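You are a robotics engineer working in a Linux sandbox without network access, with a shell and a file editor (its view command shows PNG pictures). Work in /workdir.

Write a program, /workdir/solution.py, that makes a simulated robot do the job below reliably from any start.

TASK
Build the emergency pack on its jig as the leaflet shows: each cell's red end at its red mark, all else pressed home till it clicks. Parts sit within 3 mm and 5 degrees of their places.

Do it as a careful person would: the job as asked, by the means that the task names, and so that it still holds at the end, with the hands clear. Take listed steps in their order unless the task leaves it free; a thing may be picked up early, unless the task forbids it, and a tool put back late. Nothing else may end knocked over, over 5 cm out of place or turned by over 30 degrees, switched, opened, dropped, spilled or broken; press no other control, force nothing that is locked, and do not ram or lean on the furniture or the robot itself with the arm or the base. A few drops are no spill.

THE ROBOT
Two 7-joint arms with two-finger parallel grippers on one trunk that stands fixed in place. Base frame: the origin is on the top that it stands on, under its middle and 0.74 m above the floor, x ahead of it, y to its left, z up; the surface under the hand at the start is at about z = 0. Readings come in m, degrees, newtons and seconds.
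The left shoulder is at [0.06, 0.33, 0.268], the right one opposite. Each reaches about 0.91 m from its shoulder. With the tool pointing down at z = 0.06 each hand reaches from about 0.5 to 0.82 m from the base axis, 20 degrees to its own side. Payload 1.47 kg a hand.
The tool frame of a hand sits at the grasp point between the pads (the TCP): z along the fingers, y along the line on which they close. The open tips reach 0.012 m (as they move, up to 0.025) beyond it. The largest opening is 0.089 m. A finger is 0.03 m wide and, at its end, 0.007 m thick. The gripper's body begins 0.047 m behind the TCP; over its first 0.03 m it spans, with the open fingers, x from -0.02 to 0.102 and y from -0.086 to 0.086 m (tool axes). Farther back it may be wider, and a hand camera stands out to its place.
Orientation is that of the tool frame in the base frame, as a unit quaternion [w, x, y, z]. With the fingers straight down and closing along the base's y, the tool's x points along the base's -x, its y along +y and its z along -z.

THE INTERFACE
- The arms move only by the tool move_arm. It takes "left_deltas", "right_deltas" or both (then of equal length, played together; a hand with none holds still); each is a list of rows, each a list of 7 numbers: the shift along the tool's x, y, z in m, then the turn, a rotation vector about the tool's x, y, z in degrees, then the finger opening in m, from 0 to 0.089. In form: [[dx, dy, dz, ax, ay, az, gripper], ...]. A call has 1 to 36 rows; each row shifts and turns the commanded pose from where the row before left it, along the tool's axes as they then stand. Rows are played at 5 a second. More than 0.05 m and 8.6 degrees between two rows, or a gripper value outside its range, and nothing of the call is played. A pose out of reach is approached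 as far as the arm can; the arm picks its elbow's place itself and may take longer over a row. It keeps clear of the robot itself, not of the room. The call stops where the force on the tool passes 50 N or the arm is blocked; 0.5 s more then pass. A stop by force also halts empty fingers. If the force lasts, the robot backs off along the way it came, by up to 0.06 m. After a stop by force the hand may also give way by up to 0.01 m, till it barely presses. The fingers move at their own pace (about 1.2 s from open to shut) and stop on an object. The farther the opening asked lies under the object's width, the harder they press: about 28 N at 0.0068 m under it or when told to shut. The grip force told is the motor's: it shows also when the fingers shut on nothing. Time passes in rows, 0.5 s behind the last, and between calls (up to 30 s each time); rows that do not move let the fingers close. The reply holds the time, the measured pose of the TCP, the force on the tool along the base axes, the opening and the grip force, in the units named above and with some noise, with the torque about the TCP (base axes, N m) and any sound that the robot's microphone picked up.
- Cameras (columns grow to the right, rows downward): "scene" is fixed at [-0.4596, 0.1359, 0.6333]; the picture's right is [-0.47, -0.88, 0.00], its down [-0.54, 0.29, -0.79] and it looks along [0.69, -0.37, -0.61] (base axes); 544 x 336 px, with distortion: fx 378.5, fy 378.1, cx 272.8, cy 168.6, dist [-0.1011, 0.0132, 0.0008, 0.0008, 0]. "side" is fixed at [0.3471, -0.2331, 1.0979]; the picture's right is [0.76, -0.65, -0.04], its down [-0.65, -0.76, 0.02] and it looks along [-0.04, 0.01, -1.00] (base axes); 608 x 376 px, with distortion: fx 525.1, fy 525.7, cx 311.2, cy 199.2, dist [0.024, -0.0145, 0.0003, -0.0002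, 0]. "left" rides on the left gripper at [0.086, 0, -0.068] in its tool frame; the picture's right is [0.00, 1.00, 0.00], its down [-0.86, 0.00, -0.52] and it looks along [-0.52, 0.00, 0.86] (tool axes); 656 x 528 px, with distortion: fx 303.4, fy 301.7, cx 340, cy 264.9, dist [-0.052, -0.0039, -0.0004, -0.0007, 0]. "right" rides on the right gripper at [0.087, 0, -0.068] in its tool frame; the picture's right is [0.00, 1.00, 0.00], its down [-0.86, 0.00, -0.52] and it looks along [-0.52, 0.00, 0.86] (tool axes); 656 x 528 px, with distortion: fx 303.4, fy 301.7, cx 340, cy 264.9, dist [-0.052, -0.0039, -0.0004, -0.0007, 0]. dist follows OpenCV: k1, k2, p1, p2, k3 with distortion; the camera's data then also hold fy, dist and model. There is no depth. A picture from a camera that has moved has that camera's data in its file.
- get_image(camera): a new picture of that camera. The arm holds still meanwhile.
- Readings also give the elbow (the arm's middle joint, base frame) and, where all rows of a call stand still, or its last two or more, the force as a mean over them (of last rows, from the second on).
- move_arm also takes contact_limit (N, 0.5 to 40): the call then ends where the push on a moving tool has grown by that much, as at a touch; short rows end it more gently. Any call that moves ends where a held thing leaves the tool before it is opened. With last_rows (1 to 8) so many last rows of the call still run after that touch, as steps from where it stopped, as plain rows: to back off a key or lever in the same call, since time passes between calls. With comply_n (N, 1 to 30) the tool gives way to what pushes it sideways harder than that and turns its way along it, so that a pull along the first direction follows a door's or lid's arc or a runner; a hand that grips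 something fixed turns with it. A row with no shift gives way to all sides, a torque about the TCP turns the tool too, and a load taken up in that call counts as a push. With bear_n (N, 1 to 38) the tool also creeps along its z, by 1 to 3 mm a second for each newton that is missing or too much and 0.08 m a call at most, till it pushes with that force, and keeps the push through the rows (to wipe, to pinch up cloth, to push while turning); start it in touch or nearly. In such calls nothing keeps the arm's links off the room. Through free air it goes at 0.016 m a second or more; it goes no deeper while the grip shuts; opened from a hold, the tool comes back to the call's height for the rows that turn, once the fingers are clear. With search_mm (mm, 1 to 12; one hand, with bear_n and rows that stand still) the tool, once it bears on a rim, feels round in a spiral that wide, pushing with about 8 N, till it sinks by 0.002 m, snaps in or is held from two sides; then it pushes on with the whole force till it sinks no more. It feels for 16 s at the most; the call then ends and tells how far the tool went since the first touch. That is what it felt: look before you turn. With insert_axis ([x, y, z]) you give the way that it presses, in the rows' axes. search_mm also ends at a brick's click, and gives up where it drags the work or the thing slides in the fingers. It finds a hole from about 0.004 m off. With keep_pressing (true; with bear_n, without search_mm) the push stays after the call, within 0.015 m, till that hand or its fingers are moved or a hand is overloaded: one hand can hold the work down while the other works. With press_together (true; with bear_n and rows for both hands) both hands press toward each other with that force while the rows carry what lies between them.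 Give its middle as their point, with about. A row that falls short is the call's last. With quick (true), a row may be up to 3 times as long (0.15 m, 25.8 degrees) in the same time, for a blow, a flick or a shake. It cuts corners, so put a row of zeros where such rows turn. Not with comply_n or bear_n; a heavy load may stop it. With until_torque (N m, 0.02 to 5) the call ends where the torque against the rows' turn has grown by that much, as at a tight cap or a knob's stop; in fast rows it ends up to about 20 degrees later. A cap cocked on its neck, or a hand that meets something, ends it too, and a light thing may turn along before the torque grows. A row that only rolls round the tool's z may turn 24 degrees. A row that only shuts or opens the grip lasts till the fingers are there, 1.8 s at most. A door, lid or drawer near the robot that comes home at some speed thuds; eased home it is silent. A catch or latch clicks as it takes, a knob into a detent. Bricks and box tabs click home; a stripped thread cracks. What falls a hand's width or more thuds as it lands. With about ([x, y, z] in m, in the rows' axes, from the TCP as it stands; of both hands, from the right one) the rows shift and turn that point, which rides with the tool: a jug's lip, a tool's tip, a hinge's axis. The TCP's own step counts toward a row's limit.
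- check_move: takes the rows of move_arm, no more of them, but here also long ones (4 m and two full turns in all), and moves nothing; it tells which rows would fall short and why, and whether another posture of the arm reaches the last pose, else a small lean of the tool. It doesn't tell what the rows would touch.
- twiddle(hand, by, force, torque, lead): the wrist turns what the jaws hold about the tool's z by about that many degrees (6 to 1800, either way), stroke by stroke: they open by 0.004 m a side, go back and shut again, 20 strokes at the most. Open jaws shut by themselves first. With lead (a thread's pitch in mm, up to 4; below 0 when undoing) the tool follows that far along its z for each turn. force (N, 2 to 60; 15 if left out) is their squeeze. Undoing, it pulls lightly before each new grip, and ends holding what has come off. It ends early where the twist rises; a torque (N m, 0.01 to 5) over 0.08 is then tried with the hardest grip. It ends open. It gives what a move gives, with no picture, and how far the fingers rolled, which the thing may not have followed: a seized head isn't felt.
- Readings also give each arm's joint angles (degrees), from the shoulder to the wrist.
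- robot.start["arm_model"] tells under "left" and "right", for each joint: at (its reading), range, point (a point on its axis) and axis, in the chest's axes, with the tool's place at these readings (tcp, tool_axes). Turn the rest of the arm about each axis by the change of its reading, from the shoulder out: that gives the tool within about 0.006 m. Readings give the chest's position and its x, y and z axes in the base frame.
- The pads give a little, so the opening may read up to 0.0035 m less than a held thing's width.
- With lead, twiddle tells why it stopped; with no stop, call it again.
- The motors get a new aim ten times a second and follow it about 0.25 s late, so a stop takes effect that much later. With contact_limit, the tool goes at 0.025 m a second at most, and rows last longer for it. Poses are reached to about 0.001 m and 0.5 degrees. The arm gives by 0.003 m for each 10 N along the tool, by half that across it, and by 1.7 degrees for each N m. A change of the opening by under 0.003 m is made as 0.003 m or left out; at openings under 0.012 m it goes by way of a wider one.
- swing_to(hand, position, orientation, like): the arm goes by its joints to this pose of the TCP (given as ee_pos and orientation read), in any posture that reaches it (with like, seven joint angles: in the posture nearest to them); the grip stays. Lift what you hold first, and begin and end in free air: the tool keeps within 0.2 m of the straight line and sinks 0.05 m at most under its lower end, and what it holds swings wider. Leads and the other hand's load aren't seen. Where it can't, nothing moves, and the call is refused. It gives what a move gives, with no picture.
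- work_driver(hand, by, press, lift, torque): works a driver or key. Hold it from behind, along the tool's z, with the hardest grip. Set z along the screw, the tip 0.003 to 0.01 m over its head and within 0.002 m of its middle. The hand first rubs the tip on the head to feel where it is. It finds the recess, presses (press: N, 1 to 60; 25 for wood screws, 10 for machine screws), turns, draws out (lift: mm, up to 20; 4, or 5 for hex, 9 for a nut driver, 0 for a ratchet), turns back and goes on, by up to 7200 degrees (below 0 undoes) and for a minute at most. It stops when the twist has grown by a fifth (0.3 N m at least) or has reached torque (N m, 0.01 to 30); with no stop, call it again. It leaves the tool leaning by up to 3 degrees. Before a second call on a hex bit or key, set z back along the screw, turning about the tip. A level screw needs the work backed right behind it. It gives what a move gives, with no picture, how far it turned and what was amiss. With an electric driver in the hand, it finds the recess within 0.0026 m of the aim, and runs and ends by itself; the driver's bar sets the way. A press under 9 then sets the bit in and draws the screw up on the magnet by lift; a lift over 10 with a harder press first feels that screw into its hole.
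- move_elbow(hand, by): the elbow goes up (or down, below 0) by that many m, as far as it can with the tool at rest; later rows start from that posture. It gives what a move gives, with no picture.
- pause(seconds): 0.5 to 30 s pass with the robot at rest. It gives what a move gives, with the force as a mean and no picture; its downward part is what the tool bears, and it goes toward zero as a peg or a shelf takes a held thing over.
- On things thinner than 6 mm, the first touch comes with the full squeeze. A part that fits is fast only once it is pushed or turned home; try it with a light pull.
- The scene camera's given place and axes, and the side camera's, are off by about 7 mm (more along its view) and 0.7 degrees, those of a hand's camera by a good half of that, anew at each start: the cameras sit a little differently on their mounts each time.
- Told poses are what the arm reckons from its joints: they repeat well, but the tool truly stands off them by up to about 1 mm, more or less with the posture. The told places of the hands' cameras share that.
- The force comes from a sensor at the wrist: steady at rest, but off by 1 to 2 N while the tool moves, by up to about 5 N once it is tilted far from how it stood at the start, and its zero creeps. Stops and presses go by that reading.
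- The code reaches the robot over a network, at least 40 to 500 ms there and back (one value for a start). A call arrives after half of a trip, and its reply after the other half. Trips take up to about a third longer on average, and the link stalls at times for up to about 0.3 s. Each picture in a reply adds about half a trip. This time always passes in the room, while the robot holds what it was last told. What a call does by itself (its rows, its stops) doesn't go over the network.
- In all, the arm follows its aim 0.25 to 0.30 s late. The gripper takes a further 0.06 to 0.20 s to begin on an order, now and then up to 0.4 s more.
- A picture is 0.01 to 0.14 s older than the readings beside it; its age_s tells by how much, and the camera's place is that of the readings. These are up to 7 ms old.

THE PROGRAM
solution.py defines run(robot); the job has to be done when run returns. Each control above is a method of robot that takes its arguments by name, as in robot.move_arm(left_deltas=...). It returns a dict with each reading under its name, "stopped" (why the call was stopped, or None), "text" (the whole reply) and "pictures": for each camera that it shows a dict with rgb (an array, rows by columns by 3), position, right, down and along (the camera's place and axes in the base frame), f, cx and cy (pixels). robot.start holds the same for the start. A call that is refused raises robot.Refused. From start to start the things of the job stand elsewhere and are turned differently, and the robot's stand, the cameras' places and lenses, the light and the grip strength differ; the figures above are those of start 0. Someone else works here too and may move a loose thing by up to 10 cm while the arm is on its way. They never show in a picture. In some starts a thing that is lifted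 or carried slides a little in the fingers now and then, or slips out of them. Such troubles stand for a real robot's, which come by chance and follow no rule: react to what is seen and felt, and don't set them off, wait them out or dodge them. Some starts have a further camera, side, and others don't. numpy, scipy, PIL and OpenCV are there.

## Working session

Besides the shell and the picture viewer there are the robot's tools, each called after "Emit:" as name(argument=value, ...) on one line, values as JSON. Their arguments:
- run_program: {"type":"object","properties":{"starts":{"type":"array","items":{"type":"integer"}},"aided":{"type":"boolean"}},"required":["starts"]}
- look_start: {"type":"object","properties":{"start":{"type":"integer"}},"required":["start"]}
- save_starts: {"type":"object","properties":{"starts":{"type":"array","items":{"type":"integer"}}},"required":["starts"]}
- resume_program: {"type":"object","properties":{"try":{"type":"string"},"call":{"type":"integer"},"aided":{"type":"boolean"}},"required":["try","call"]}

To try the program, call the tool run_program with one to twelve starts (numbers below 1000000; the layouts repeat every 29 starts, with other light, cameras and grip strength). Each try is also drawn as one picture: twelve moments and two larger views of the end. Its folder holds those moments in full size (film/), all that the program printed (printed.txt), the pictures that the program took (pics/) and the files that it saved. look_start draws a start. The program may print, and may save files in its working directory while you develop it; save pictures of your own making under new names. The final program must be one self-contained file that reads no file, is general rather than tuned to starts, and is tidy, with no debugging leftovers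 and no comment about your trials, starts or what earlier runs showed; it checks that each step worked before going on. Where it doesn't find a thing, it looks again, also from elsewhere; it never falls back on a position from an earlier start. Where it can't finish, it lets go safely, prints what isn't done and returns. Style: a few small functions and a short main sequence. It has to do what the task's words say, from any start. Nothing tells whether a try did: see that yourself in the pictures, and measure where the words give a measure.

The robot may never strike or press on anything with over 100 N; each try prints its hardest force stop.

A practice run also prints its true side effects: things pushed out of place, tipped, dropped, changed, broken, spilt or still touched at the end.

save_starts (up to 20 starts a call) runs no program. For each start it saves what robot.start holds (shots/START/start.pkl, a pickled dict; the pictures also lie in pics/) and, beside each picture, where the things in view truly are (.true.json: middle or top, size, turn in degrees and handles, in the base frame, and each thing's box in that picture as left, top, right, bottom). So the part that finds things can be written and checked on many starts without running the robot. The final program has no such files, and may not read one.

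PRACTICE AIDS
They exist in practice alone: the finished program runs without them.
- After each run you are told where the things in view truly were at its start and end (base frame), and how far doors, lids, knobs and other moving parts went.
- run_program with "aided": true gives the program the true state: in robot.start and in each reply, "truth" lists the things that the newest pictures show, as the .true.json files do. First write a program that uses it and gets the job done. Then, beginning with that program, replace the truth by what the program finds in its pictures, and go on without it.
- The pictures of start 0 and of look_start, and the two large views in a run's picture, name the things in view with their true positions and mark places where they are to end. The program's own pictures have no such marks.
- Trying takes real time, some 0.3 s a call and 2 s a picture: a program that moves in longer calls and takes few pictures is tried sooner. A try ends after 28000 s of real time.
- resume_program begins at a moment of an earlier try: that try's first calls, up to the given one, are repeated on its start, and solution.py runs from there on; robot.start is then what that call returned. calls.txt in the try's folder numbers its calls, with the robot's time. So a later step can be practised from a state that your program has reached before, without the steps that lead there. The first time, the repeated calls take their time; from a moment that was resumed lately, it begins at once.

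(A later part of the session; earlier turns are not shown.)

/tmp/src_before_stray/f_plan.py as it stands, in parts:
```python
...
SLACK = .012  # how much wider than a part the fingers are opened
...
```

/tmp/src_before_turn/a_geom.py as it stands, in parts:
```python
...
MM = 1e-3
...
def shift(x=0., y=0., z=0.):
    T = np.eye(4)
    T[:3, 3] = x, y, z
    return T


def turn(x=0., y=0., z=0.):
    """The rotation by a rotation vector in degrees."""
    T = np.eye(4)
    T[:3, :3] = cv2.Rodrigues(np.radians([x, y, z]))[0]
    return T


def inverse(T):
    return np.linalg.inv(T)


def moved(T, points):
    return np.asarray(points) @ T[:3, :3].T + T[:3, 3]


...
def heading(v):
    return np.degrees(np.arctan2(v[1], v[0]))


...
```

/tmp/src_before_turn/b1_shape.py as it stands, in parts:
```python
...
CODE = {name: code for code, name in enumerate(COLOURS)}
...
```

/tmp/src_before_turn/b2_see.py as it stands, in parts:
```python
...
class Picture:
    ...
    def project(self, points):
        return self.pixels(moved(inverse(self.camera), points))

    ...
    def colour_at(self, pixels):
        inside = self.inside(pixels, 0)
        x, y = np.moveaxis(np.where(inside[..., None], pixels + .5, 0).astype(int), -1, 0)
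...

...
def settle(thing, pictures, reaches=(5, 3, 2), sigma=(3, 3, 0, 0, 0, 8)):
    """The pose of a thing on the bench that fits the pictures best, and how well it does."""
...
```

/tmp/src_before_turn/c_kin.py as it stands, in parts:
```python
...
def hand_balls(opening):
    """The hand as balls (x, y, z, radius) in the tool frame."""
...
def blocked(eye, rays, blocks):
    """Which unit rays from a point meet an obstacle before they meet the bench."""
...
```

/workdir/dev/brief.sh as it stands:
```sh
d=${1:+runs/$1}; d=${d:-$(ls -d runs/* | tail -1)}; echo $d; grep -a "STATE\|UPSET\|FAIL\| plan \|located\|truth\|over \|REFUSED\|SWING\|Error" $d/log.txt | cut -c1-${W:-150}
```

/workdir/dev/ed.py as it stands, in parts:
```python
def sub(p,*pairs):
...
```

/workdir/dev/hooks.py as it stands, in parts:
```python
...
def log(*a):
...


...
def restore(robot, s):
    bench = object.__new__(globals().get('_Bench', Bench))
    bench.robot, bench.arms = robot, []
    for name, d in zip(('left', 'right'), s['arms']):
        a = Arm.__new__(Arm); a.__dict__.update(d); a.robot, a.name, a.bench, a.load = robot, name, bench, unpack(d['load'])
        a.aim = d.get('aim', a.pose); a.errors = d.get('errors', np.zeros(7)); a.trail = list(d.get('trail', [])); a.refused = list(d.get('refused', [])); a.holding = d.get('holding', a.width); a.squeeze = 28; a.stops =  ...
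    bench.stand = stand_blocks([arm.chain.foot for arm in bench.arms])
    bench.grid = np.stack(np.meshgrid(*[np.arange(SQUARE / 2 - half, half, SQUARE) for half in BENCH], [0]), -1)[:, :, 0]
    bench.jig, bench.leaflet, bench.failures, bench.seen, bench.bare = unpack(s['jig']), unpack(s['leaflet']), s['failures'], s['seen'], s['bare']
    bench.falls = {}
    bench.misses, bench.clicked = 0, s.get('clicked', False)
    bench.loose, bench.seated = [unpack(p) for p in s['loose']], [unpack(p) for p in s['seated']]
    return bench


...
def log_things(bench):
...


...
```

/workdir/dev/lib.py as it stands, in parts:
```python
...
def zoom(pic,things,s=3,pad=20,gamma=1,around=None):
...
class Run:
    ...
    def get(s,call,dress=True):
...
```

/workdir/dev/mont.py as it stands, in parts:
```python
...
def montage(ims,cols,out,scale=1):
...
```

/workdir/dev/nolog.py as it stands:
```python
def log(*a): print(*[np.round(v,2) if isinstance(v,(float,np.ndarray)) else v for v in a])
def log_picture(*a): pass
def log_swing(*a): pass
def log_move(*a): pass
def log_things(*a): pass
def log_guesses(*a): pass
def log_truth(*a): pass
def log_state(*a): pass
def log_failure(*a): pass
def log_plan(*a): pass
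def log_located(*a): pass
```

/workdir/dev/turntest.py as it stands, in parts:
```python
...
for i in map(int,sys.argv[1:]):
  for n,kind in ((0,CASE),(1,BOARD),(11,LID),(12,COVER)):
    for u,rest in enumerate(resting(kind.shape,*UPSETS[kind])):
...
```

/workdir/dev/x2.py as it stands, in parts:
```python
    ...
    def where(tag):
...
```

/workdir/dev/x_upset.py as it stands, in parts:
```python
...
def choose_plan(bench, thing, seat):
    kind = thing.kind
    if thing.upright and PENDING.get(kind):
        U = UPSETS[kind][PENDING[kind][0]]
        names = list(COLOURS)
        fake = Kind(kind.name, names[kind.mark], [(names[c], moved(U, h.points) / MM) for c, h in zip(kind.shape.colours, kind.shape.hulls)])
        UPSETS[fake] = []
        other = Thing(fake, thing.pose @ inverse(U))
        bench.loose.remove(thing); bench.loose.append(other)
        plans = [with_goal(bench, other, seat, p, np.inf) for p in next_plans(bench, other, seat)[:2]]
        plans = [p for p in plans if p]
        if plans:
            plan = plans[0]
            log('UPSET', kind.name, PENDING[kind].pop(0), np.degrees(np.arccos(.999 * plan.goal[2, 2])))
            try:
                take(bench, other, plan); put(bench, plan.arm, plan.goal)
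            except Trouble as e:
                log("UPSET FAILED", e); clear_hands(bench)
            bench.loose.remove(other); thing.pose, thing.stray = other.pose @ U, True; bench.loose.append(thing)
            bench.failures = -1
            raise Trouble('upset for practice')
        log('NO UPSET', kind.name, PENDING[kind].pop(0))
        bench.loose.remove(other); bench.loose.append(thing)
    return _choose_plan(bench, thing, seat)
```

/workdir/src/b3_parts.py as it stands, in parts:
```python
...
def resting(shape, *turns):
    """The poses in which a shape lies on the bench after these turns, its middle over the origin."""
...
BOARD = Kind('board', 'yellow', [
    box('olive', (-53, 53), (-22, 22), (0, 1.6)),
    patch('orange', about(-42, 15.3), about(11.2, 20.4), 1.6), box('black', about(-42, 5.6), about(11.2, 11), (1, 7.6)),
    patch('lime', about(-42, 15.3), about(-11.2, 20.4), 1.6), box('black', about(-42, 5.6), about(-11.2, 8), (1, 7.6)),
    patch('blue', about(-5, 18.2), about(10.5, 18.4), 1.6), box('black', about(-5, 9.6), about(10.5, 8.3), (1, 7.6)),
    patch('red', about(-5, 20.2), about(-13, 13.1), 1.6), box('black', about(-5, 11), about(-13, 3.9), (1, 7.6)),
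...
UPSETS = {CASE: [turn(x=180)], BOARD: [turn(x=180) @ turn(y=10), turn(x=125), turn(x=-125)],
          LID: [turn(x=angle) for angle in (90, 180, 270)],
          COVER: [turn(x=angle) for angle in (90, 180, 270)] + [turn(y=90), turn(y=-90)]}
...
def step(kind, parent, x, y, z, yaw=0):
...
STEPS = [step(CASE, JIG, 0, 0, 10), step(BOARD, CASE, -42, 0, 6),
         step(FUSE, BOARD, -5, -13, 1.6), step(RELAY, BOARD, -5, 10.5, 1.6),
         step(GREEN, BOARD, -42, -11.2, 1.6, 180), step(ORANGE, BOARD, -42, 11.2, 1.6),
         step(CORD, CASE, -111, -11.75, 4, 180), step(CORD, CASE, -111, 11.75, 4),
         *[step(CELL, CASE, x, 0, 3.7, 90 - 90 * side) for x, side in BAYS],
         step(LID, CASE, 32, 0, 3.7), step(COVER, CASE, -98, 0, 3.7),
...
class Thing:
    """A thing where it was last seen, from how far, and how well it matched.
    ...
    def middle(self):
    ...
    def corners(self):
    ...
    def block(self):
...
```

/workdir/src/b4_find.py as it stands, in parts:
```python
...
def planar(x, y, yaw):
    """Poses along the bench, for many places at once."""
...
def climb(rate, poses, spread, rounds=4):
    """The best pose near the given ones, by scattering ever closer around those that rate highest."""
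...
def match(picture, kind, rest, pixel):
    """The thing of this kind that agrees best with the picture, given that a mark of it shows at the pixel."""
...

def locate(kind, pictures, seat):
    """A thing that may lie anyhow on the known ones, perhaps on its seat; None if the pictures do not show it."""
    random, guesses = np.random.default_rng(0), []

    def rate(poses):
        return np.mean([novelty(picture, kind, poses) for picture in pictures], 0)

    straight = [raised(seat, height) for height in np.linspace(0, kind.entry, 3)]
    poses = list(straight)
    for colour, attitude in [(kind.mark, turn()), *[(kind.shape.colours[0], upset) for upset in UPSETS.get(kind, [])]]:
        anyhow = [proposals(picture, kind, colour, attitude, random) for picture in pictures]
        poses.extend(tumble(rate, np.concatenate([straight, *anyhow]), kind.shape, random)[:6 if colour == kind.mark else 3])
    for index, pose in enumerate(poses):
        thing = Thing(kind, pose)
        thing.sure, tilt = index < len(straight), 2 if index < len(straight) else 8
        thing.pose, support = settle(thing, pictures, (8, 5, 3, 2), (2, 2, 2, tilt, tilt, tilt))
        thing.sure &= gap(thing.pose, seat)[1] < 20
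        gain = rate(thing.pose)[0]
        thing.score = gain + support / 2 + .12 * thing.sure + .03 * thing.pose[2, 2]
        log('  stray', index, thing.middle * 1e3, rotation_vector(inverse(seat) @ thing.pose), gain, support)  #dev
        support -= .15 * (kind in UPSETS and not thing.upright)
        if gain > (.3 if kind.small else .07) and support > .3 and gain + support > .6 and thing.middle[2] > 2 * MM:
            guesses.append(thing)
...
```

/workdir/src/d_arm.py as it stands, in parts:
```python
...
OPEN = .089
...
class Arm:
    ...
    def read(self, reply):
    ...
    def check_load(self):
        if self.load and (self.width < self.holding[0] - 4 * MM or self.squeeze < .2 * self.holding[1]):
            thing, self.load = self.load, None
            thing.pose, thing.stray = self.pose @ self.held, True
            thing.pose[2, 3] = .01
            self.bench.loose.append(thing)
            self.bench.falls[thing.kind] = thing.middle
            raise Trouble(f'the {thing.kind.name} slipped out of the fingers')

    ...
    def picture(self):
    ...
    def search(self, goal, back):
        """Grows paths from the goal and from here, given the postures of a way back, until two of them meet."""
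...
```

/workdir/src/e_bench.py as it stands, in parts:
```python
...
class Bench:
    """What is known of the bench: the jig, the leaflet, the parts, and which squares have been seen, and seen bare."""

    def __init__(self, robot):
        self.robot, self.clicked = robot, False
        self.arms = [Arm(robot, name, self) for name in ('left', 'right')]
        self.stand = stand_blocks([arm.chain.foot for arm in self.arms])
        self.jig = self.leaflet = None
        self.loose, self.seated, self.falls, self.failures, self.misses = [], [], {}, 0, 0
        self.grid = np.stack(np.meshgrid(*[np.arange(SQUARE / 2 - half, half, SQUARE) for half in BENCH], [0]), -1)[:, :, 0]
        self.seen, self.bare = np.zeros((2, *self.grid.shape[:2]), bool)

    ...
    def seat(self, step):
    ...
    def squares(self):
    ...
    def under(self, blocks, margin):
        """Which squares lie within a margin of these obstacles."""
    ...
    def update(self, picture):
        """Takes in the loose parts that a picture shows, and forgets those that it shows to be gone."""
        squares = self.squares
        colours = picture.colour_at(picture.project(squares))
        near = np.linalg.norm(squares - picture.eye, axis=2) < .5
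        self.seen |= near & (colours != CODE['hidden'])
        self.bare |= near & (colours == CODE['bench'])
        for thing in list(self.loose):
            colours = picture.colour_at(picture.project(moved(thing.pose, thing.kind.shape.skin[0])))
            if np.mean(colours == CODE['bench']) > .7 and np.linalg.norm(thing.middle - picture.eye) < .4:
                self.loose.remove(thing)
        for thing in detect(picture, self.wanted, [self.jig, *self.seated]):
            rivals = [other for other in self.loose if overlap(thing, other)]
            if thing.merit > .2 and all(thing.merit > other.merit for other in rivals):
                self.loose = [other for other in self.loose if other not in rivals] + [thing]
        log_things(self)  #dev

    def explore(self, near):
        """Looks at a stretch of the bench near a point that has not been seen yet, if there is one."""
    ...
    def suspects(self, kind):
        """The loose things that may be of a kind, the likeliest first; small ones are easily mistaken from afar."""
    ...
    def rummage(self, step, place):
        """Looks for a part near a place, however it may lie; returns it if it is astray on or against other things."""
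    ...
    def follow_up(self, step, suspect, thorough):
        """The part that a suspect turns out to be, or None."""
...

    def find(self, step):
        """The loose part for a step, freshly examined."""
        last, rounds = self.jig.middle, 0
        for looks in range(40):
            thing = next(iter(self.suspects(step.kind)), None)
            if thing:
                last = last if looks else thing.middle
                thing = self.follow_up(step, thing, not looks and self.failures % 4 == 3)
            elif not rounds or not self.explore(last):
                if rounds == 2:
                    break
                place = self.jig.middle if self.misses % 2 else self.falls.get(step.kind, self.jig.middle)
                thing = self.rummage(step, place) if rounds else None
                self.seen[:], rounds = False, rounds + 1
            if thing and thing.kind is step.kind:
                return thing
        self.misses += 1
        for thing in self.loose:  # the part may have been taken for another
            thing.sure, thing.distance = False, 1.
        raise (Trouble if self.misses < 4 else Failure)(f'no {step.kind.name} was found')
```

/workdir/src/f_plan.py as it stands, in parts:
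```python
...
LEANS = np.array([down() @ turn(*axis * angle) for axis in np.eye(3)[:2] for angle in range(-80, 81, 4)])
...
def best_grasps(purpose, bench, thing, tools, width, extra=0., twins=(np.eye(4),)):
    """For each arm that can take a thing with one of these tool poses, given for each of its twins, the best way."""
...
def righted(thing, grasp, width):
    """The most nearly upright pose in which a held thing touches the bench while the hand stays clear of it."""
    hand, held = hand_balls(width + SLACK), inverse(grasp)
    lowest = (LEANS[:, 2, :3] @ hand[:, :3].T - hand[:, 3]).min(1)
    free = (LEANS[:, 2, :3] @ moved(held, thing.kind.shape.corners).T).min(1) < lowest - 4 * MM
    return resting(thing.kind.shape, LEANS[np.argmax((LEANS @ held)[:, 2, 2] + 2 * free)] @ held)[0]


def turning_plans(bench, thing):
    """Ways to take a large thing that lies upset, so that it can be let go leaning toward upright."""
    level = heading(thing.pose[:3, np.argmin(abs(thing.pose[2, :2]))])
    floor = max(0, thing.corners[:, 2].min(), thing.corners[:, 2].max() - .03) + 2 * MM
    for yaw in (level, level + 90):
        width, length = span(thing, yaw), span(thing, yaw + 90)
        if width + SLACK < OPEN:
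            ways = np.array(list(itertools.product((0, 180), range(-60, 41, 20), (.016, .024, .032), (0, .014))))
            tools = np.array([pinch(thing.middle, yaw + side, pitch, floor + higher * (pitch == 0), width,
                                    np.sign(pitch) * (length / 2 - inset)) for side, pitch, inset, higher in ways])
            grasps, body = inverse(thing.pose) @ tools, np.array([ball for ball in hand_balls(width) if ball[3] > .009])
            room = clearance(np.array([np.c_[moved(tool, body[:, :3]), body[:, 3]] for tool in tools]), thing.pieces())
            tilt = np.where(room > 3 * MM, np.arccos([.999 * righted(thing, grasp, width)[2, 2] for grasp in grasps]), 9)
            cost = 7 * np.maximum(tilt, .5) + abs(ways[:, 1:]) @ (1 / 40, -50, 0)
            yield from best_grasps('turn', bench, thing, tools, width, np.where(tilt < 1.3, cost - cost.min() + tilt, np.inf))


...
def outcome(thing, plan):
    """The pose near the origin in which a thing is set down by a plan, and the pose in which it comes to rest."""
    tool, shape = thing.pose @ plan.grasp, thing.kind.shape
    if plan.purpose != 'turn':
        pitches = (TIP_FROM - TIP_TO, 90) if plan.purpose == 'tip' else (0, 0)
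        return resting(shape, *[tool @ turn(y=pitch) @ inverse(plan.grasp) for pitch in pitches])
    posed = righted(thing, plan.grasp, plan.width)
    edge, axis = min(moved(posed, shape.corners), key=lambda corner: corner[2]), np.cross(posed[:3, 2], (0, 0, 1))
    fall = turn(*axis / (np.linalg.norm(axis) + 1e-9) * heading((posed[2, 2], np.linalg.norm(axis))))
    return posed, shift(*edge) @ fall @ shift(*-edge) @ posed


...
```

```bash
cd /workdir && rm -rf /tmp/src_052 && cp -r src /tmp/src_052 && ./r <<'E'
from ed import *
sub('f_plan.py',
('''    """The most nearly upright pose in which a held thing touches the bench while the hand stays clear of it."""
    hand, held = hand_balls(width + SLACK), inverse(grasp)
    lowest = (LEANS[:, 2, :3] @ hand[:, :3].T - hand[:, 3]).min(1)
    free = (LEANS[:, 2, :3] @ moved(held, thing.kind.shape.corners).T).min(1) < lowest - 4 * MM
    return resting(thing.kind.shape, LEANS[np.argmax((LEANS @ held)[:, 2, 2] + 2 * free)] @ held)[0]
''','''    """How to set a held thing down with the hand clear of the bench: so that it falls upright, or else on its side."""
    shape, hand, poses = thing.kind.shape, hand_balls(width + SLACK), LEANS @ inverse(grasp)
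    up, lowest = poses[:, 2, :3], (LEANS[:, 2, :3] @ hand[:, :3].T - hand[:, 3]).min(1)
    free = (up @ shape.corners.T).min(1) + poses[:, 2, 3] < lowest - 4 * MM
    safe = (abs(up[:, :2]) * shape.size[2] < up[:, 2:] * shape.size[:2] / 2).all(1) | (abs(up[:, 2]) < .04)
    return resting(shape, max(poses[free & safe], key=lambda pose: pose[2, 2], default=thing.pose))[0]
'''),
('''            yield from best_grasps('turn', bench, thing, tools, width, np.where(tilt < 1.3, cost - cost.min() + tilt, np.inf))
''','''            cost = np.where(tilt < np.arccos(.999 * thing.pose[2, 2]) - .3, cost - cost.min() + tilt, np.inf)
            yield from best_grasps('turn', bench, thing, tools, width, cost)
'''),
('''    return posed, shift(*edge) @ fall @ shift(*-edge) @ posed
''','''    return posed, shift(*edge) @ fall @ shift(*-edge) @ posed if posed[2, 2] > .04 else posed
'''))
sub('b4_find.py',
('''def locate(kind, pictures, seat):''','''def upset_poses(rate, kind, pictures, middle):
    """The poses about a point in which a large thing may lie upset on the bench, each fitted to the pictures."""
    for rest in resting(kind.shape, *UPSETS.get(kind, [])):
        flat = climb(lambda poses: rate(poses @ rest), planar(*middle[:2], range(0, 360, 6)), .2 * kind.shape.size[0], 6)[0]
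        for yaw in (0, 90, 180, 270):
            yield settle(Thing(kind, flat @ turn(z=yaw) @ rest), pictures, (16, 8, 4), (8, 8, 0, 0, 0, 8))[0]


def locate(kind, pictures, seat):'''),
('''    for index, pose in enumerate(poses):
        thing = Thing(kind, pose)
''','''    poses.extend(upset_poses(rate, kind, pictures, moved(max(poses, key=rate), kind.shape.middle)))
    for index, pose in enumerate(poses):
        thing = Thing(kind, pose)
'''))
E
cat > dev/loctest.py <<'E'
from lib import *
import lib
def test(r,st,n,*triples):
    R=Run(r,st)
    for tr in triples:
        ps=[]
        for c in tr:
            B,arm,p=R.get(c); p.scene+=[o for o in B.loose if o.score>.7]; ps.append(p)
        out=[]; lib.log=lambda *a: out.append(a); lib.log_located=lambda *a:None
        t0=time.time(); t=locate(STEPS[n].kind,ps,B.seat(STEPS[n]))
        best=max(out,key=lambda a:a[4]+a[5]/2)
        print(st,tr,t and (t.middle.round(3),round(heading(t.pose[:,0])),t.pose[2,:3].round(2),round(t.score,2)),'best',best[1],np.round(best[4:],2),f'{time.time()-t0:.0f}s',flush=True)
E
./r <<'E'
from loctest import *
test(52,193,12,(621,623,625),(656,658,660),(674,676,679),(724,726,728),(759,761,763),(789,791,793))
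R=Run(45,190); print([c for c in R.calls if 105<c<150])
E
```

```text
193 (621, 623, 625) (array([ 0.174, -0.241,  0.014]), 132, array([ 0.01,  0.  , -1.  ]), np.float64(0.83)) best 9 [0.54 0.64] 4s
193 (656, 658, 660) (array([ 0.406, -0.193,  0.014]), -166, array([ 0.,  0., -1.]), np.float64(0.79)) best 11 [0.47 0.69] 4s
193 (674, 676, 679) (array([ 0.407, -0.193,  0.014]), -166, array([ 0.02, -0.  , -1.  ]), np.float64(0.85)) best 28 [0.52 0.72] 4s
193 (724, 726, 728) (array([ 0.407, -0.193,  0.014]), -166, array([ 0.06,  0.  , -1.  ]), np.float64(0.6)) best 27 [0.23 0.79] 4s
193 (759, 761, 763) (array([ 0.507, -0.29 ,  0.014]), -175, array([ 0.01, -0.  , -1.  ]), np.float64(1.02)) best 10 [0.68 0.74] 4s
193 (789, 791, 793) (array([ 0.357, -0.511,  0.014]), -78, array([ 0.02, -0.01, -1.  ]), np.float64(0.8)) best 26 [0.45 0.76] 4s
[112, 114, 116, 118, 120, 123, 125, 129, 131, 135, 138, 141, 144, 147]
```

```bash
cd /workdir && ./r <<'E'
from ed import *
sub('d_arm.py',('''            self.bench.falls[thing.kind] = thing.middle
''',''))
sub('e_bench.py',
('''    """What is known of the bench: the jig, the leaflet, the parts, and which squares have been seen, and seen bare."""
''','''    """What is known of the bench: the jig, the leaflet and the parts.

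    Its squares are marked when they have been seen, seen bare, or last seen with something odd on them.
    """
'''),
('self.loose, self.seated, self.falls, self.failures, self.misses = [], [], {}, 0, 0','self.loose, self.seated, self.last_seen, self.failures, self.misses = [], [], {}, 0, 0'),
('self.seen, self.bare = np.zeros((2, *self.grid.shape[:2]), bool)','self.seen, self.bare, self.odd = np.zeros((3, *self.grid.shape[:2]), bool)'),
('''        squares = self.squares
        colours = picture.colour_at(picture.project(squares))
        near = np.linalg.norm(squares - picture.eye, axis=2) < .5
        self.seen |= near & (colours != CODE['hidden'])
        self.bare |= near & (colours == CODE['bench'])
        for thing in list(self.loose):''','''        for thing in list(self.loose):'''),
('''        log_things(self)  #dev
''','''        self.mark_squares(picture)
        log_things(self)  #dev

    def mark_squares(self, picture):
        colours, sights = picture.colour_at(picture.project(self.squares)), self.squares - picture.eye
        shown = (np.linalg.norm(sights, axis=2) < .5) & (colours != CODE['hidden'])
        screened = blocked(picture.eye, sights[shown], [thing.block() for thing in self.things])
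        self.seen |= shown
        self.bare |= shown & (colours == CODE['bench'])
        self.odd[shown] = np.where(screened, self.odd[shown], colours[shown] != CODE['bench'])

    def oddities(self, near):
        """The places where something unknown lies on the bench, the nearest to a point first."""
        odd = self.odd & ~self.under([thing.block() for thing in self.things] + self.tall, .02)
        count, labels = cv2.connectedComponents(cv2.erode(odd.astype(np.uint8), np.ones((2, 2))))
        places = [self.squares[labels == label].mean(0) for label in range(1, count)]
        return sorted(places, key=lambda place: np.linalg.norm(place - near))
'''))
s=open('/workdir/src/e_bench.py').read()
a=s.index('    def find(self, step):'); b=s.index('        self.misses += 1')
s=s[:a]+'''    def search(self, step):
        """Looks over the whole bench, then closely at the jig and at anything odd; yields what each look finds astray."""
        last, self.seen[:] = self.last_seen.get(step.kind, self.jig.middle), False
        while self.explore(last):
            yield None
        log('odd', *np.multiply(self.oddities(last), 1e3))  #dev
        for place in (self.jig.middle, *self.oddities(last)[:4], last):
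            with contextlib.suppress(Trouble):
                yield self.rummage(step, place)

    def find(self, step):
        """The loose part for a step, freshly examined."""
        thorough = self.failures % 4 == 3
        for suspect in self.suspects(step.kind)[:1]:
            self.last_seen[step.kind] = suspect.middle
        for thing in itertools.chain([None], self.search(step)):
            for _ in range(5):
                if (thing is None or thing.kind is not step.kind) and self.suspects(step.kind):
                    thing, thorough = self.follow_up(step, self.suspects(step.kind)[0], thorough), False
            if thing and thing.kind is step.kind:
                return thing
'''+s[b:]
open('/workdir/src/e_bench.py','w').write(s)
sub('../dev/hooks.py',('    bench.falls = {}\n','    bench.last_seen, bench.odd = {}, np.zeros(bench.grid.shape[:2], bool)\n'))
E
./r <<'E'
from lib import *
import lib; lib.log=lambda *a:None
ims=[]
for r,st,a,b in ((52,193,795,900),(52,195,560,700),(45,190,118,200)):
    R=Run(r,st); odd=None
    for c in [c for c in R.calls if a<=c<=b]:
        B,arm,p=R.get(c)
        if odd is not None: B.odd,B.seen=odd,seen
        B.mark_squares(p); odd,seen=B.odd,B.seen
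    print(st,np.round(B.oddities(B.jig.middle),2).tolist())
    o=B.odd&~B.under([t.block() for t in B.things]+B.tall,.02)
    ims.append(cv2.resize(np.dstack([odd*255,o*255,seen*120]).astype(np.uint8),None,fx=4,fy=4,interpolation=cv2.INTER_NEAREST))
montage(ims,3,'/workdir/view/a.png')
E
```

```text
193 [[0.28, -0.23, 0.0], [0.29, -0.32, 0.0], [-0.04, -0.21, 0.0], [-0.03, -0.28, 0.0], [0.36, -0.51, 0.0]]
195 [[0.73, -0.04, 0.0], [1.1, 0.01, 0.0]]
190 [[0.38, 0.22, 0.0]]
```

View /workdir/view/a.png

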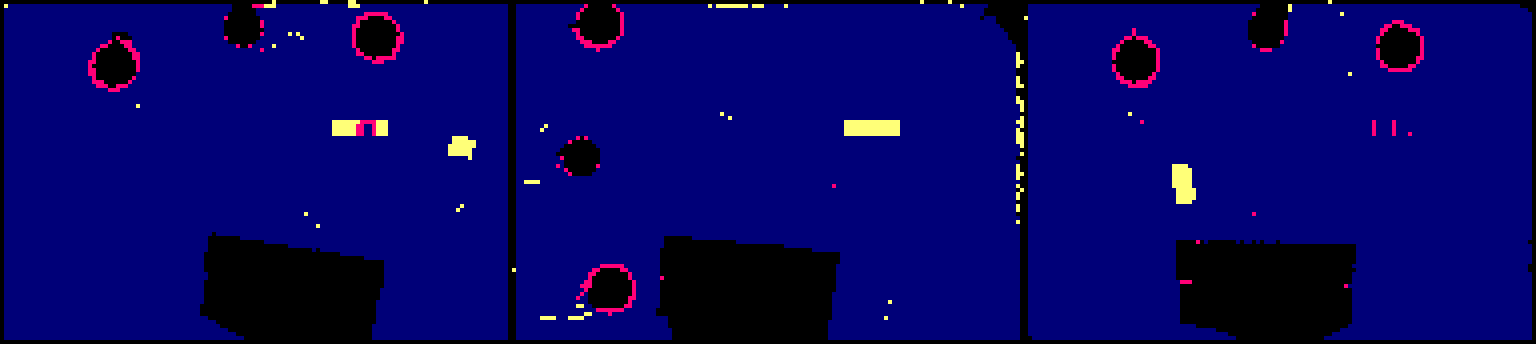

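```bash
cd /workdir && grep -a REFUSED runs/052_start193/log.txt | cut -c1-40; sed -n 614,621p runs/052_start193/calls.txt; sed -i 's/for n,kind in ((0,CASE),(1,BOARD),(11,LID),(12,COVER)):/for n,kind in ((12,COVER),(0,CASE),(1,BOARD),(11,LID)):/' dev/turntest.py; OMP_NUM_THREADS=1 python3 dev/turntest.py 19 5 | cut -c1-150; python3 dev/build.py maxfail=6 stop=13 resume=052_start193:618
```

```text
[339] REFUSED it found no way there; not
[405] REFUSED it found no way there; not
[406] REFUSED it found no way there; not
[776] REFUSED it found no way there; not
614 1086.7 s move_arm
615 1088.7 s move_arm
616 1090.1 s move_arm
617 1092.1 s swing_to
618 1093.8 s swing_to
619 1096.0 s move_arm
620 1097.8 s swing_to
621 1098.0 s get_image
19 cover 0 turn right cost 1.7 w 0.060 take -40 tilt 18 put [32.  0.] z 0.028 grasp [-0.     0.026  0.011] 1s
19 cover 1 turn left cost 2.2 w 0.060 take -20 tilt 88 put [72. -0.] z 0.041 grasp [0.    0.012 0.003] 2s
19 cover 2 turn right cost 1.5 w 0.030 take -40 tilt 30 put [-0. 60.] z 0.049 grasp [-0.014 -0.029  0.015] 1s
19 cover 3 turn left cost 1.7 w 0.030 take -20 tilt 30 put [ -0. -60.] z 0.047 grasp [-0.03  -0.005  0.015] 1s
19 cover 4 turn left cost 1.5 w 0.030 take -20 tilt 30 put [-0. 60.] z 0.047 grasp [ 0.03  -0.005  0.015] 1s
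moved 19 case 0 move right cost 7.9 w 0.058 take -0 tilt 179 put [-0. -0.] z 0.032 grasp [ 0.    -0.    -0.016] 1s
moved 19 board 0 turn left cost 2.5 w 0.044 take -40 tilt 50 put [80. -0.] z 0.066 grasp [ 0.039  0.    -0.007] 4s
19 board 1 turn left cost 1.6 w 0.033 take 60 tilt 49 put [-0. 68.] z 0.056 grasp [-0.042  0.016 -0.002] 1s
19 board 2 turn left cost 1.6 w 0.033 take 60 tilt 49 put [ -0. -68.] z 0.056 grasp [-0.042 -0.016 -0.002] 2s
19 lid 0 turn right cost 1.7 w 0.030 take -0 tilt 30 put [ -0. -60.] z 0.047 grasp [-0.     0.039  0.015] 1s
19 lid 1 turn right cost 1.7 w 0.058 take 60 tilt 40 put [-80.  -0.] z 0.124 grasp [-0.091 -0.     0.005] 2s
19 lid 2 turn right cost 2.0 w 0.030 take -0 tilt 30 put [-0. 60.] z 0.047 grasp [ 0.    -0.039  0.015] 1s
5 cover 0 turn left cost 1.7 w 0.060 take -0 tilt 22 put [68.  0.] z 0.038 grasp [0.    0.036 0.015] 1s
5 cover 1 turn right cost 2.3 w 0.058 take -20 tilt 88 put [72. -0.] z 0.035 grasp [0.005 0.    0.003] 1s
5 cover 2 turn left cost 1.7 w 0.060 take -0 tilt 22 put [68.  0.] z 0.033 grasp [ 0.    -0.022  0.015] 2s
5 cover 3 turn left cost 1.9 w 0.058 take -0 tilt 18 put [72. -0.] z 0.035 grasp [-0.037 -0.     0.015] 3s
5 cover 4 turn left cost 1.9 w 0.058 take -0 tilt 18 put [72. -0.] z 0.035 grasp [ 0.037 -0.     0.015] 7s
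5 case 0 turn left cost 4.0 w 0.058 take 60 tilt 40 put [-80.  -0.] z 0.167 grasp [-0.128 -0.    -0.009] 2s
5 board 0 turn left cost 3.3 w 0.044 take -40 tilt 50 put [80.  0.] z 0.066 grasp [ 0.039  0.    -0.007] 9s
5 board 1 turn right cost 2.5 w 0.033 take 60 tilt 49 put [-0. 68.] z 0.056 grasp [-0.042  0.016 -0.002] 2s
5 board 2 turn right cost 2.5 w 0.033 take 60 tilt 49 put [ -0. -68.] z 0.056 grasp [-0.042 -0.016 -0.002] 2s
5 lid 0 turn right cost 1.6 w 0.030 take -0 tilt 30 put [ -0. -60.] z 0.047 grasp [0.    0.039 0.015] 0s
5 lid 1 turn right cost 2.7 w 0.058 take -40 tilt 60 put [80.  0.] z 0.152 grasp [0.078 0.    0.002] 2s
5 lid 2 turn right cost 2.0 w 0.030 take -0 tilt 30 put [-0. 60.] z 0.047 grasp [ 0.    -0.039  0.015] 1s
2299 lines
```

```bash
cd /workdir && ./r <<'E'
from ed import *
sub('f_plan.py',
('''        if width + SLACK < OPEN:
            ways = np.array(list(itertools.product((0, 180), range(-60, 41, 20), (.016''','''        if width + SLACK < OPEN and not width + .01 < length < OPEN - SLACK:  # the flat side may be hollow
            ways = np.array(list(itertools.product((0, 180), range(-60, 41, 20), (.016'''))
E
python3 dev/build.py maxfail=6 stop=13 resume=052_start193:618
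```

```text
2299 lines
```

Emit:
resume_program(try="052_start193", call=618, aided=true)

```text
start 193: the program ran to its end; ended at 1206 s after 60 calls; force stops 0; side effects: none; picture: runs/053_start193/film.png
truly, at the start (base frame, m): white pack case middle [0.263, -0.007, 0.008], turned -84.0 degrees; charger board middle [0.301, 0.243, 0.01], turned 180.0 degrees; yellow cell middle [0.275, -0.214, 0.015], turned -84.0 degrees; yellow cell middle [0.28, -0.262, 0.015], turned -84.0 degrees; yellow cell middle [0.285, -0.31, 0.015], turned -84.0 degrees; blue relay middle [0.485, 0.298, 0.009], turned 130.0 degrees; red fuse middle [0.235, 0.333, 0.006], turned -33.0 degrees; orange mains terminal middle [0.389, 0.259, 0.007], turned 153.0 degrees; green lamp terminal middle [0.141, 0.239, 0.007], turned -93.0 degrees; cord grip middle [0.481, 0.088, 0.006], turned 166.0 degrees; cord grip middle [0.16, -0.017, 0.006], turned 155.0 degrees; long pack lid middle [0.458, -0.215, 0.015], turned 72.0 degrees; grey terminal cover middle [0.2, -0.288, 0.015], turned 125.0 degrees; red test button middle [0.313, -0.424, 0.007], turned 72.0 degrees; green charge lens middle [0.366, -0.338, 0.007], turned -138.0 degrees; emergency pack leaflet middle [0.658, -0.05, 0.133], turned -76.0 degrees
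truly, at the end (base frame, m): white pack case middle [0.361, 0.006, 0.018], turned -84.0 degrees; charger board middle [0.356, 0.047, 0.026], turned -84.0 degrees; yellow cell middle [0.366, -0.028, 0.025], turned -84.0 degrees; yellow cell middle [0.368, -0.061, 0.026], turned 97.0 degrees; yellow cell middle [0.373, -0.095, 0.025], turned -84.0 degrees; blue relay middle [0.366, 0.053, 0.027], turned -83.0 degrees; red fuse middle [0.343, 0.051, 0.026], turned 96.0 degrees; orange mains terminal middle [0.363, 0.09, 0.026], turned -84.0 degrees; green lamp terminal middle [0.341, 0.088, 0.026], turned 97.0 degrees; cord grip middle [0.361, 0.117, 0.023], turned 97.0 degrees; cord grip middle [0.337, 0.115, 0.023], turned 96.0 degrees; long pack lid middle [0.364, -0.026, 0.029], turned -84.0 degrees; grey terminal cover middle [0.35, 0.103, 0.029], turned -84.0 degrees; red test button middle [0.313, -0.424, 0.007], turned 72.0 degrees; green charge lens middle [0.366, -0.338, 0.007], turned -138.0 degrees; emergency pack leaflet middle [0.658, -0.05, 0.133], turned -76.0 degrees
calls 678 t 1205.4 cpu 22
```

```bash
cd /workdir && W=140 dev/brief.sh
```

```text
runs/053_start193
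[618] STATE 12 cover t 0.0 cpu 1.28
[625] located cover [ 224.73 -312.49   29.37] from seat [ 385.89 -173.31   15.77] [-121.22  -13.65 -120.49] 0.82 False
[625] truth grey terminal cover [0.27 0.49 0.63] yaw -70.0 -28.59 tilt 90
[631] located cover [ 224.7  -311.54   29.32] from seat [ 385.03 -173.57   15.66] [-120.03  -14.35 -119.69] 0.9 False
[631] truth grey terminal cover [ 0.3  -0.46  0.68] yaw -70.0 -123.51 tilt 90
[631] plan cover turn right 0.99 at [ 224.7  -311.54   29.32] pitch -40.0 [224.51 -24.98   9.37]
[636] over cover [0.39 0.29] 0.53 0.62
[637] truth grey terminal cover [ 0.22 -0.87  0.68] yaw -70.0 -123.21 tilt 90
[655] located cover [228.58 -23.65  14.41] from seat [ 114.26 -135.16  -14.25] [  1.17  -1.62 -69.75] 1.48 False
[655] truth grey terminal cover [-0.58 -0.35  0.59] yaw -153.0 -153.59 tilt 0
[657] plan cover seat right 0.0 at [228.08 -23.12  14.98] pitch -0.0 
[661] over cover [0.71 0.17] 0.58 0.57
[662] truth grey terminal cover [-0.76 -0.69  0.02] yaw -153.0 -153.42 tilt 0
[678] truth grey terminal cover [-0.72 -0.99  0.33] yaw -84.0 -83.82 tilt 0
[678] STATE 13 lens t 1205.4 cpu 21.63
```

```bash
cd /workdir && sed -e 's/^PENDING = .*/PENDING = {COVER: [1]}/' -e 's/if thing.upright and PENDING.get(kind):/if PENDING.get(kind):/' dev/x_upset.py > dev/x_upset2.py && python3 dev/build.py maxfail=6 stop=13 resume=052_start193:618 extra=dev/x_upset2.py
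```

```text
2333 lines
```

Emit:
resume_program(try="052_start193", call=618, aided=true)

```text
start 193: the program ran to its end; ended at 1241 s after 78 calls; force stops 0; side effects: none; picture: runs/054_start193/film.png
truly, at the start (base frame, m): white pack case middle [0.263, -0.007, 0.008], turned -84.0 degrees; charger board middle [0.301, 0.243, 0.01], turned 180.0 degrees; yellow cell middle [0.275, -0.214, 0.015], turned -84.0 degrees; yellow cell middle [0.28, -0.262, 0.015], turned -84.0 degrees; yellow cell middle [0.285, -0.31, 0.015], turned -84.0 degrees; blue relay middle [0.485, 0.298, 0.009], turned 130.0 degrees; red fuse middle [0.235, 0.333, 0.006], turned -33.0 degrees; orange mains terminal middle [0.389, 0.259, 0.007], turned 153.0 degrees; green lamp terminal middle [0.141, 0.239, 0.007], turned -93.0 degrees; cord grip middle [0.481, 0.088, 0.006], turned 166.0 degrees; cord grip middle [0.16, -0.017, 0.006], turned 155.0 degrees; long pack lid middle [0.458, -0.215, 0.015], turned 72.0 degrees; grey terminal cover middle [0.2, -0.288, 0.015], turned 125.0 degrees; red test button middle [0.313, -0.424, 0.007], turned 72.0 degrees; green charge lens middle [0.366, -0.338, 0.007], turned -138.0 degrees; emergency pack leaflet middle [0.658, -0.05, 0.133], turned -76.0 degrees
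truly, at the end (base frame, m): white pack case middle [0.361, 0.007, 0.018], turned -84.0 degrees; charger board middle [0.356, 0.048, 0.026], turned -84.0 degrees; blue relay middle [0.366, 0.054, 0.027], turned -83.0 degrees; red fuse middle [0.343, 0.052, 0.026], turned 96.0 degrees; orange mains terminal middle [0.363, 0.091, 0.026], turned -84.0 degrees; green lamp terminal middle [0.34, 0.089, 0.026], turned 97.0 degrees; cord grip middle [0.361, 0.118, 0.023], turned 97.0 degrees; cord grip middle [0.337, 0.116, 0.023], turned 96.0 degrees; long pack lid middle [0.364, -0.025, 0.029], turned -84.0 degrees; grey terminal cover middle [0.35, 0.104, 0.029], turned -84.0 degrees; red test button middle [0.313, -0.424, 0.007], turned 72.0 degrees; green charge lens middle [0.366, -0.338, 0.007], turned -138.0 degrees; emergency pack leaflet middle [0.658, -0.05, 0.133], turned -76.0 degrees
Trying again: upset for practice.
calls 696 t 1240.1 cpu 25
```

```bash
cd /workdir && W=140 dev/brief.sh
```

```text
runs/054_start193
[618] STATE 12 cover t 0.0 cpu 0.3
[625] located None
[627] UPSET cover 1 88.0
[631] over cover [0.19 0.22] 0.46 0.47
[632] truth grey terminal cover [-0.83  0.43  0.03] yaw -2.0 -2.2 tilt 0
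[642] FAILURE 1 upset for practice
[650] located cover [160.25 -79.7   28.19] from seat [ 157.15 -223.25   14.14] [-87.81  14.64 -15.81] 0.99 False
[650] truth grey terminal cover [-0.25  0.7   0.81] yaw -103.0 -103.29 tilt 90
[650] plan cover turn left 1.17 at [160.25 -79.7   28.19] pitch -0.0 [159.45 -83.04  10.29]
[654] over cover [0.24 0.31] 0.65 0.78
[655] truth grey terminal cover [-0.5   0.65  0.81] yaw -103.0 -102.99 tilt 90
[673] located cover [149.23 -78.17  14.5 ] from seat [ 159.59 -219.75  -14.17] [ -0.64  -1.06 153.92] 1.48 False
[673] truth grey terminal cover [-0.23  0.17  0.5 ] yaw 70.0 70.09 tilt 0
[675] plan cover seat left 0.42 at [149.17 -77.81  14.98] pitch -0.0 
[679] over cover [0.48 0.7 ] 0.45 0.4
[680] truth grey terminal cover [-0.34  0.26  0.02] yaw 70.0 70.05 tilt 0
[696] truth grey terminal cover [-0.72  0.01  0.33] yaw -84.0 -83.82 tilt 0
[696] STATE 13 lens t 1240.1 cpu 24.55
```

```bash
cd /workdir && grep -a "STATE 1 \|REFUSED" runs/052_start200/log.txt | head -3 | cut -c1-80; sed -e 's/^PENDING = .*/PENDING = {BOARD: [0, 1, 2]}/' dev/x_upset.py > dev/x_upset2.py; c=$(grep -a "STATE 1 " runs/052_start200/log.txt | sed 's/\[\([0-9]*\)\].*/\1/'); echo $c; python3 dev/build.py maxfail=9 stop=2 resume=052_start200:$c extra=dev/x_upset2.py
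```

```text
[85] STATE 1 board t 159.8 cpu 16.68
[333] REFUSED it found no way there; nothing moved [  8.1 -27.6  -0.7 132.5  10.
85
2333 lines
```

Emit:
resume_program(try="052_start200", call=85, aided=true)

```text
start 200: the program ran to its end; ended at 495 s after 154 calls; force stops 0; side effects: none; picture: runs/055_start200/film.png
truly, at the start (base frame, m): white pack case middle [0.199, 0.174, 0.008], turned 109.0 degrees; charger board middle [0.417, 0.395, 0.01], turned -93.0 degrees; yellow cell middle [0.245, -0.141, 0.015], turned -87.0 degrees; yellow cell middle [0.248, -0.189, 0.015], turned -87.0 degrees; yellow cell middle [0.251, -0.237, 0.015], turned -87.0 degrees; blue relay middle [0.406, 0.267, 0.009], turned 86.0 degrees; red fuse middle [0.232, 0.359, 0.006], turned -30.0 degrees; orange mains terminal middle [0.288, 0.477, 0.007], turned -19.0 degrees; green lamp terminal middle [0.31, 0.278, 0.007], turned 72.0 degrees; cord grip middle [0.446, 0.235, 0.006], turned 131.0 degrees; cord grip middle [0.419, 0.048, 0.006], turned -12.0 degrees; long pack lid middle [0.389, -0.158, 0.015], turned 170.0 degrees; grey terminal cover middle [0.457, -0.272, 0.015], turned -147.0 degrees; red test button middle [0.135, -0.082, 0.007], turned 149.0 degrees; green charge lens middle [0.198, -0.03, 0.007], turned -101.0 degrees; emergency pack leaflet middle [0.627, 0.126, 0.133], turned -95.0 degrees
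truly, at the end (base frame, m): white pack case middle [0.342, 0.075, 0.018], turned -87.0 degrees; charger board middle [0.339, 0.117, 0.026], turned -87.0 degrees; yellow cell middle [0.245, -0.141, 0.015], turned -87.0 degrees; yellow cell middle [0.248, -0.189, 0.015], turned -87.0 degrees; yellow cell middle [0.251, -0.237, 0.015], turned -87.0 degrees; blue relay middle [0.406, 0.267, 0.009], turned 86.0 degrees; red fuse middle [0.232, 0.359, 0.006], turned -30.0 degrees; orange mains terminal middle [0.288, 0.477, 0.007], turned -19.0 degrees; green lamp terminal middle [0.31, 0.278, 0.007], turned 72.0 degrees; cord grip middle [0.446, 0.235, 0.006], turned 131.0 degrees; cord grip middle [0.419, 0.048, 0.006], turned -12.0 degrees; long pack lid middle [0.389, -0.158, 0.015], turned 170.0 degrees; grey terminal cover middle [0.457, -0.272, 0.015], turned -147.0 degrees; red test button middle [0.135, -0.082, 0.007], turned 149.0 degrees; green charge lens middle [0.198, -0.03, 0.007], turned -101.0 degrees; emergency pack leaflet middle [0.627, 0.126, 0.133], turned -95.0 degrees
Trying again: upset for practice.
Trying again: upset for practice.
Trying again: upset for practice.
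Trying again: the board slipped out of the fingers.
Trying again: the board slipped out of the fingers.
calls 239 t 494.7 cpu 76
```

```bash
cd /workdir && W=140 dev/brief.sh
```

```text
runs/055_start200
[85] STATE 1 board t 0.0 cpu 0.43
[89] UPSET board 0 50.05
[94] over board [0.67 0.06] 0.73 0.68
[95] truth charger board [-0.43 -0.54  6.99] yaw -93.0 -93.44 tilt 0
[105] FAILURE 1 upset for practice
[112] located board [430.45 444.09  12.81] from seat [-316.24  116.68    2.24] [ -40.34 -142.59   73.73] 0.83 False
[112] truth charger board [-0.45 -0.09  1.19] yaw 62.0 61.79 tilt 125
[118] located board [430.46 444.15  13.05] from seat [-316.29  116.67    2.48] [ -40.28 -142.61   73.62] 0.71 False
[118] truth charger board [-0.46 -0.15  0.95] yaw 62.0 61.79 tilt 125
[118] plan board turn right 1.88 at [430.46 444.15  13.05] pitch 60.0 [181.34 120.98  32.34]
[124] over board [0.68 0.01] 0.96 0.96
[125] truth charger board [-0.18 -0.78  0.95] yaw 62.0 61.8 tilt 125
[144] located board [200.3  105.6    9.25] from seat [   3.91 -139.95  -16.15] [   0.36   -1.14 -169.09] 1.54 False
[144] truth charger board [-0.3  -0.6   0.75] yaw 104.0 104.34 tilt 0
[146] UPSET board 1 89.0
[150] over board [0.32 0.06] 0.73 0.74
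[151] truth charger board [ 0.94 -0.33  6.1 ] yaw 104.0 104.35 tilt 0
[154] UPSET FAILED the fingers did not close on the board
[155] FAILURE 2 upset for practice
[162] located board [200.28 105.53   9.15] from seat [   3.98 -139.87  -16.25] [   0.5    -0.14 -168.98] 1.47 False
[162] truth charger board [-0.28 -0.53  0.85] yaw 104.0 104.45 tilt 0
[164] UPSET board 2 89.0
[168] over board [0.43 0.06] 0.75 0.74
[169] truth charger board [-2.18 -1.17  6.54] yaw 104.0 104.35 tilt 0
[172] UPSET FAILED the fingers did not close on the board
[173] FAILURE 3 upset for practice
[180] located board [200.24 105.46   9.45] from seat [   3.99 -139.93  -15.95] [   0.06   -0.26 -168.99] 1.46 False
[180] truth charger board [-0.24 -0.46  0.55] yaw 104.0 104.44 tilt 0
[182] plan board seat right 0.12 at [200.58 105.11   9.4 ] pitch -0.0 
[186] over board [0.96 0.01] 0.75 0.77
[187] truth charger board [-0.11 -0.94  0.6 ] yaw 104.0 104.41 tilt 0
[191] FAILURE 4 the board slipped out of the fingers
[198] located board [205.59  91.53   9.13] from seat [  18.24 -135.41  -16.27] [ -0.19   0.03 163.5 ] 1.41 False
[198] truth charger board [-0.59 -0.53  0.87] yaw 77.0 76.93 tilt 0
[200] plan board seat right 1.07 at [205.53  91.7    9.4 ] pitch -0.0 
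[204] over board [0.66 0.03] 0.77 0.79
[205] truth charger board [-0.36 -1.34  0.6 ] yaw 77.0 77.01 tilt 0
[208] FAILURE 5 the board slipped out of the fingers
[216] located board [205.33  96.86   9.13] from seat [  12.9  -135.36  -16.27] [ -0.23   0.22 164.44] 1.51 False
[216] truth charger board [-0.33  0.14  0.87] yaw 78.0 77.87 tilt 0
[218] plan board seat right 0.3 at [205.59  96.88   9.4 ] pitch -0.0 
[222] over board [0.32 0.01] 0.76 0.78
[223] truth charger board [-0.45 -0.17  0.6 ] yaw 78.0 77.88 tilt 0
[239] truth charger board [-0.66 -0.81  0.6 ] yaw -87.0 -86.57 tilt 0
[239] STATE 2 fuse t 494.7 cpu 76.18
```

```bash
cd /workdir && ./r <<'E'
import re,glob,os
import numpy as np
n=0;kinds={}
for d in sorted(glob.glob('/workdir/runs/*')):
    if not os.path.exists(d+'/log.txt'): continue
    last=None;first=False;out=[];k=0
    for l in open(d+'/log.txt',errors='ignore'):
        m=re.match(r'\[(\d+)\] plan (.*?) (seat|tip|move|turn)',l)
        if m: last=m.group(2,3); first=True; k+=1; kinds[last[0]]=kinds.get(last[0],0)+1
        m=re.match(r'\[(\d+)\] hold \[(.*?)\] \[(.*?)\]',l)
        if m and first:
            first=False; v=np.array(m.group(2).split(),float); r=np.array(m.group(3).split(),float)
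            if abs(v).max()>2.2 or abs(r).max()>2.5: out.append(f'{k}:{last[0]} {v.round(0)} {r.round(0)}')
        if 'slipped out' in l: out.append(f'{k}:{last} OUT')
    if out: print(os.path.basename(d),k,'; '.join(out))
print(kinds)
from lib import *
R=Run(55,200); ims=[]
for c in (182,186):
    B,a,p=R.get(c); t=next(t for t in Run(55,200).get(186)[0].loose if t.kind is BOARD); ims.append(zoom(p,[],3,20,around=[t]))
montage(ims,2,'/workdir/view/a.png')
E
```

```text
024_start2 3 2:('case', 'seat') OUT; 3:('case', 'seat') OUT
024_start6 25 3:('fuse', 'tip') OUT; 18:('cell', 'seat') OUT; 19:('cell', 'seat') OUT
024_start9 25 2:('board', 'seat') OUT; 24:('button', 'seat') OUT
025_start25 32 16:('orange terminal', 'move') OUT
027_start10 28 6:('fuse', 'tip') OUT; 23:cover [-1. -1.  3.] [ 0.  0. -0.]; 24:('lens', 'seat') OUT
027_start8 24 18:cell [ 5.  0. -4.] [-0. -2.  0.]
030_start17 28 19:cell [0. 0. 3.] [ 0. -0.  0.]; 24:('lens', 'seat') OUT
030_start18 37 10:('orange terminal', 'tip') OUT; 21:('cell', 'seat') OUT
030_start7 30 2:('board', 'seat') OUT; 11:orange terminal [-0.  2.  7.] [-0.  0.  0.]; 12:('orange terminal', 'move') OUT; 13:('orange terminal', 'move') OUT; 17:('orange terminal', 'seat') OUT
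031_start20 29 15:('cord grip', 'tip') OUT; 19:('cord grip', 'seat') OUT; 26:lid [-1.  0.  4.] [0. 0. 0.]
031_start24 23 3:('fuse', 'tip') OUT; 11:green terminal [-0. -0.  2.] [ 0. -0. -0.]; 16:('cord grip', 'tip') OUT; 23:('cell', 'seat') OUT
031_start26 26 20:('cell', 'seat') OUT; 21:('cell', 'move') OUT
035_start24 5 2:lid [-0. -0. 14.] [-0.  0.  0.]
039_start165 27 20:('lens', 'seat') OUT; 24:('lens', 'seat') OUT
041_start172 23 18:('cell', 'seat') OUT; 21:('lid', 'seat') OUT
045_start183 23 2:('board', 'seat') OUT; 21:cover [-1. -0.  3.] [0. 0. 0.]
045_start185 24 3:board [ 0. -0.  1.] [-0. -5. -0.]; 22:cover [-0. -0.  3.] [-0. -0.  0.]
045_start189 27 17:('cell', 'seat') OUT; 24:('button', 'seat') OUT
045_start190 2 2:('board', 'seat') OUT
046_start190 3 1:('board', 'seat') OUT; 2:('board', 'seat') OUT
050_start190 1 0:None OUT
052_start193 26 10:('orange terminal', 'tip') OUT; 12:orange terminal [-0. -0.  2.] [-0. -0. -0.]; 22:('cover', 'move') OUT
052_start195 18 2:('board', 'seat') OUT; 15:('cell', 'seat') OUT
052_start196 24 2:('board', 'seat') OUT; 3:('board', 'seat') OUT; 8:relay [-0.  0.  4.] [-0. -0.  0.]; 16:cord grip [-1.  0.  2.] [0. 0. 0.]; 21:lid [ 0. -0.  4.] [-0. -0.  0.]
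052_start199 27 3:('fuse', 'tip') OUT; 15:('cord grip', 'tip') OUT; 24:('button', 'seat') OUT
055_start200 4 2:('board', 'seat') OUT; 3:('board', 'seat') OUT
{'case': 72, 'board': 74, 'fuse': 141, 'relay': 68, 'green terminal': 156, 'orange terminal': 145, 'cord grip': 272, 'cell': 184, 'lid': 53, 'cover': 81, 'lens': 69, 'button': 54}
```

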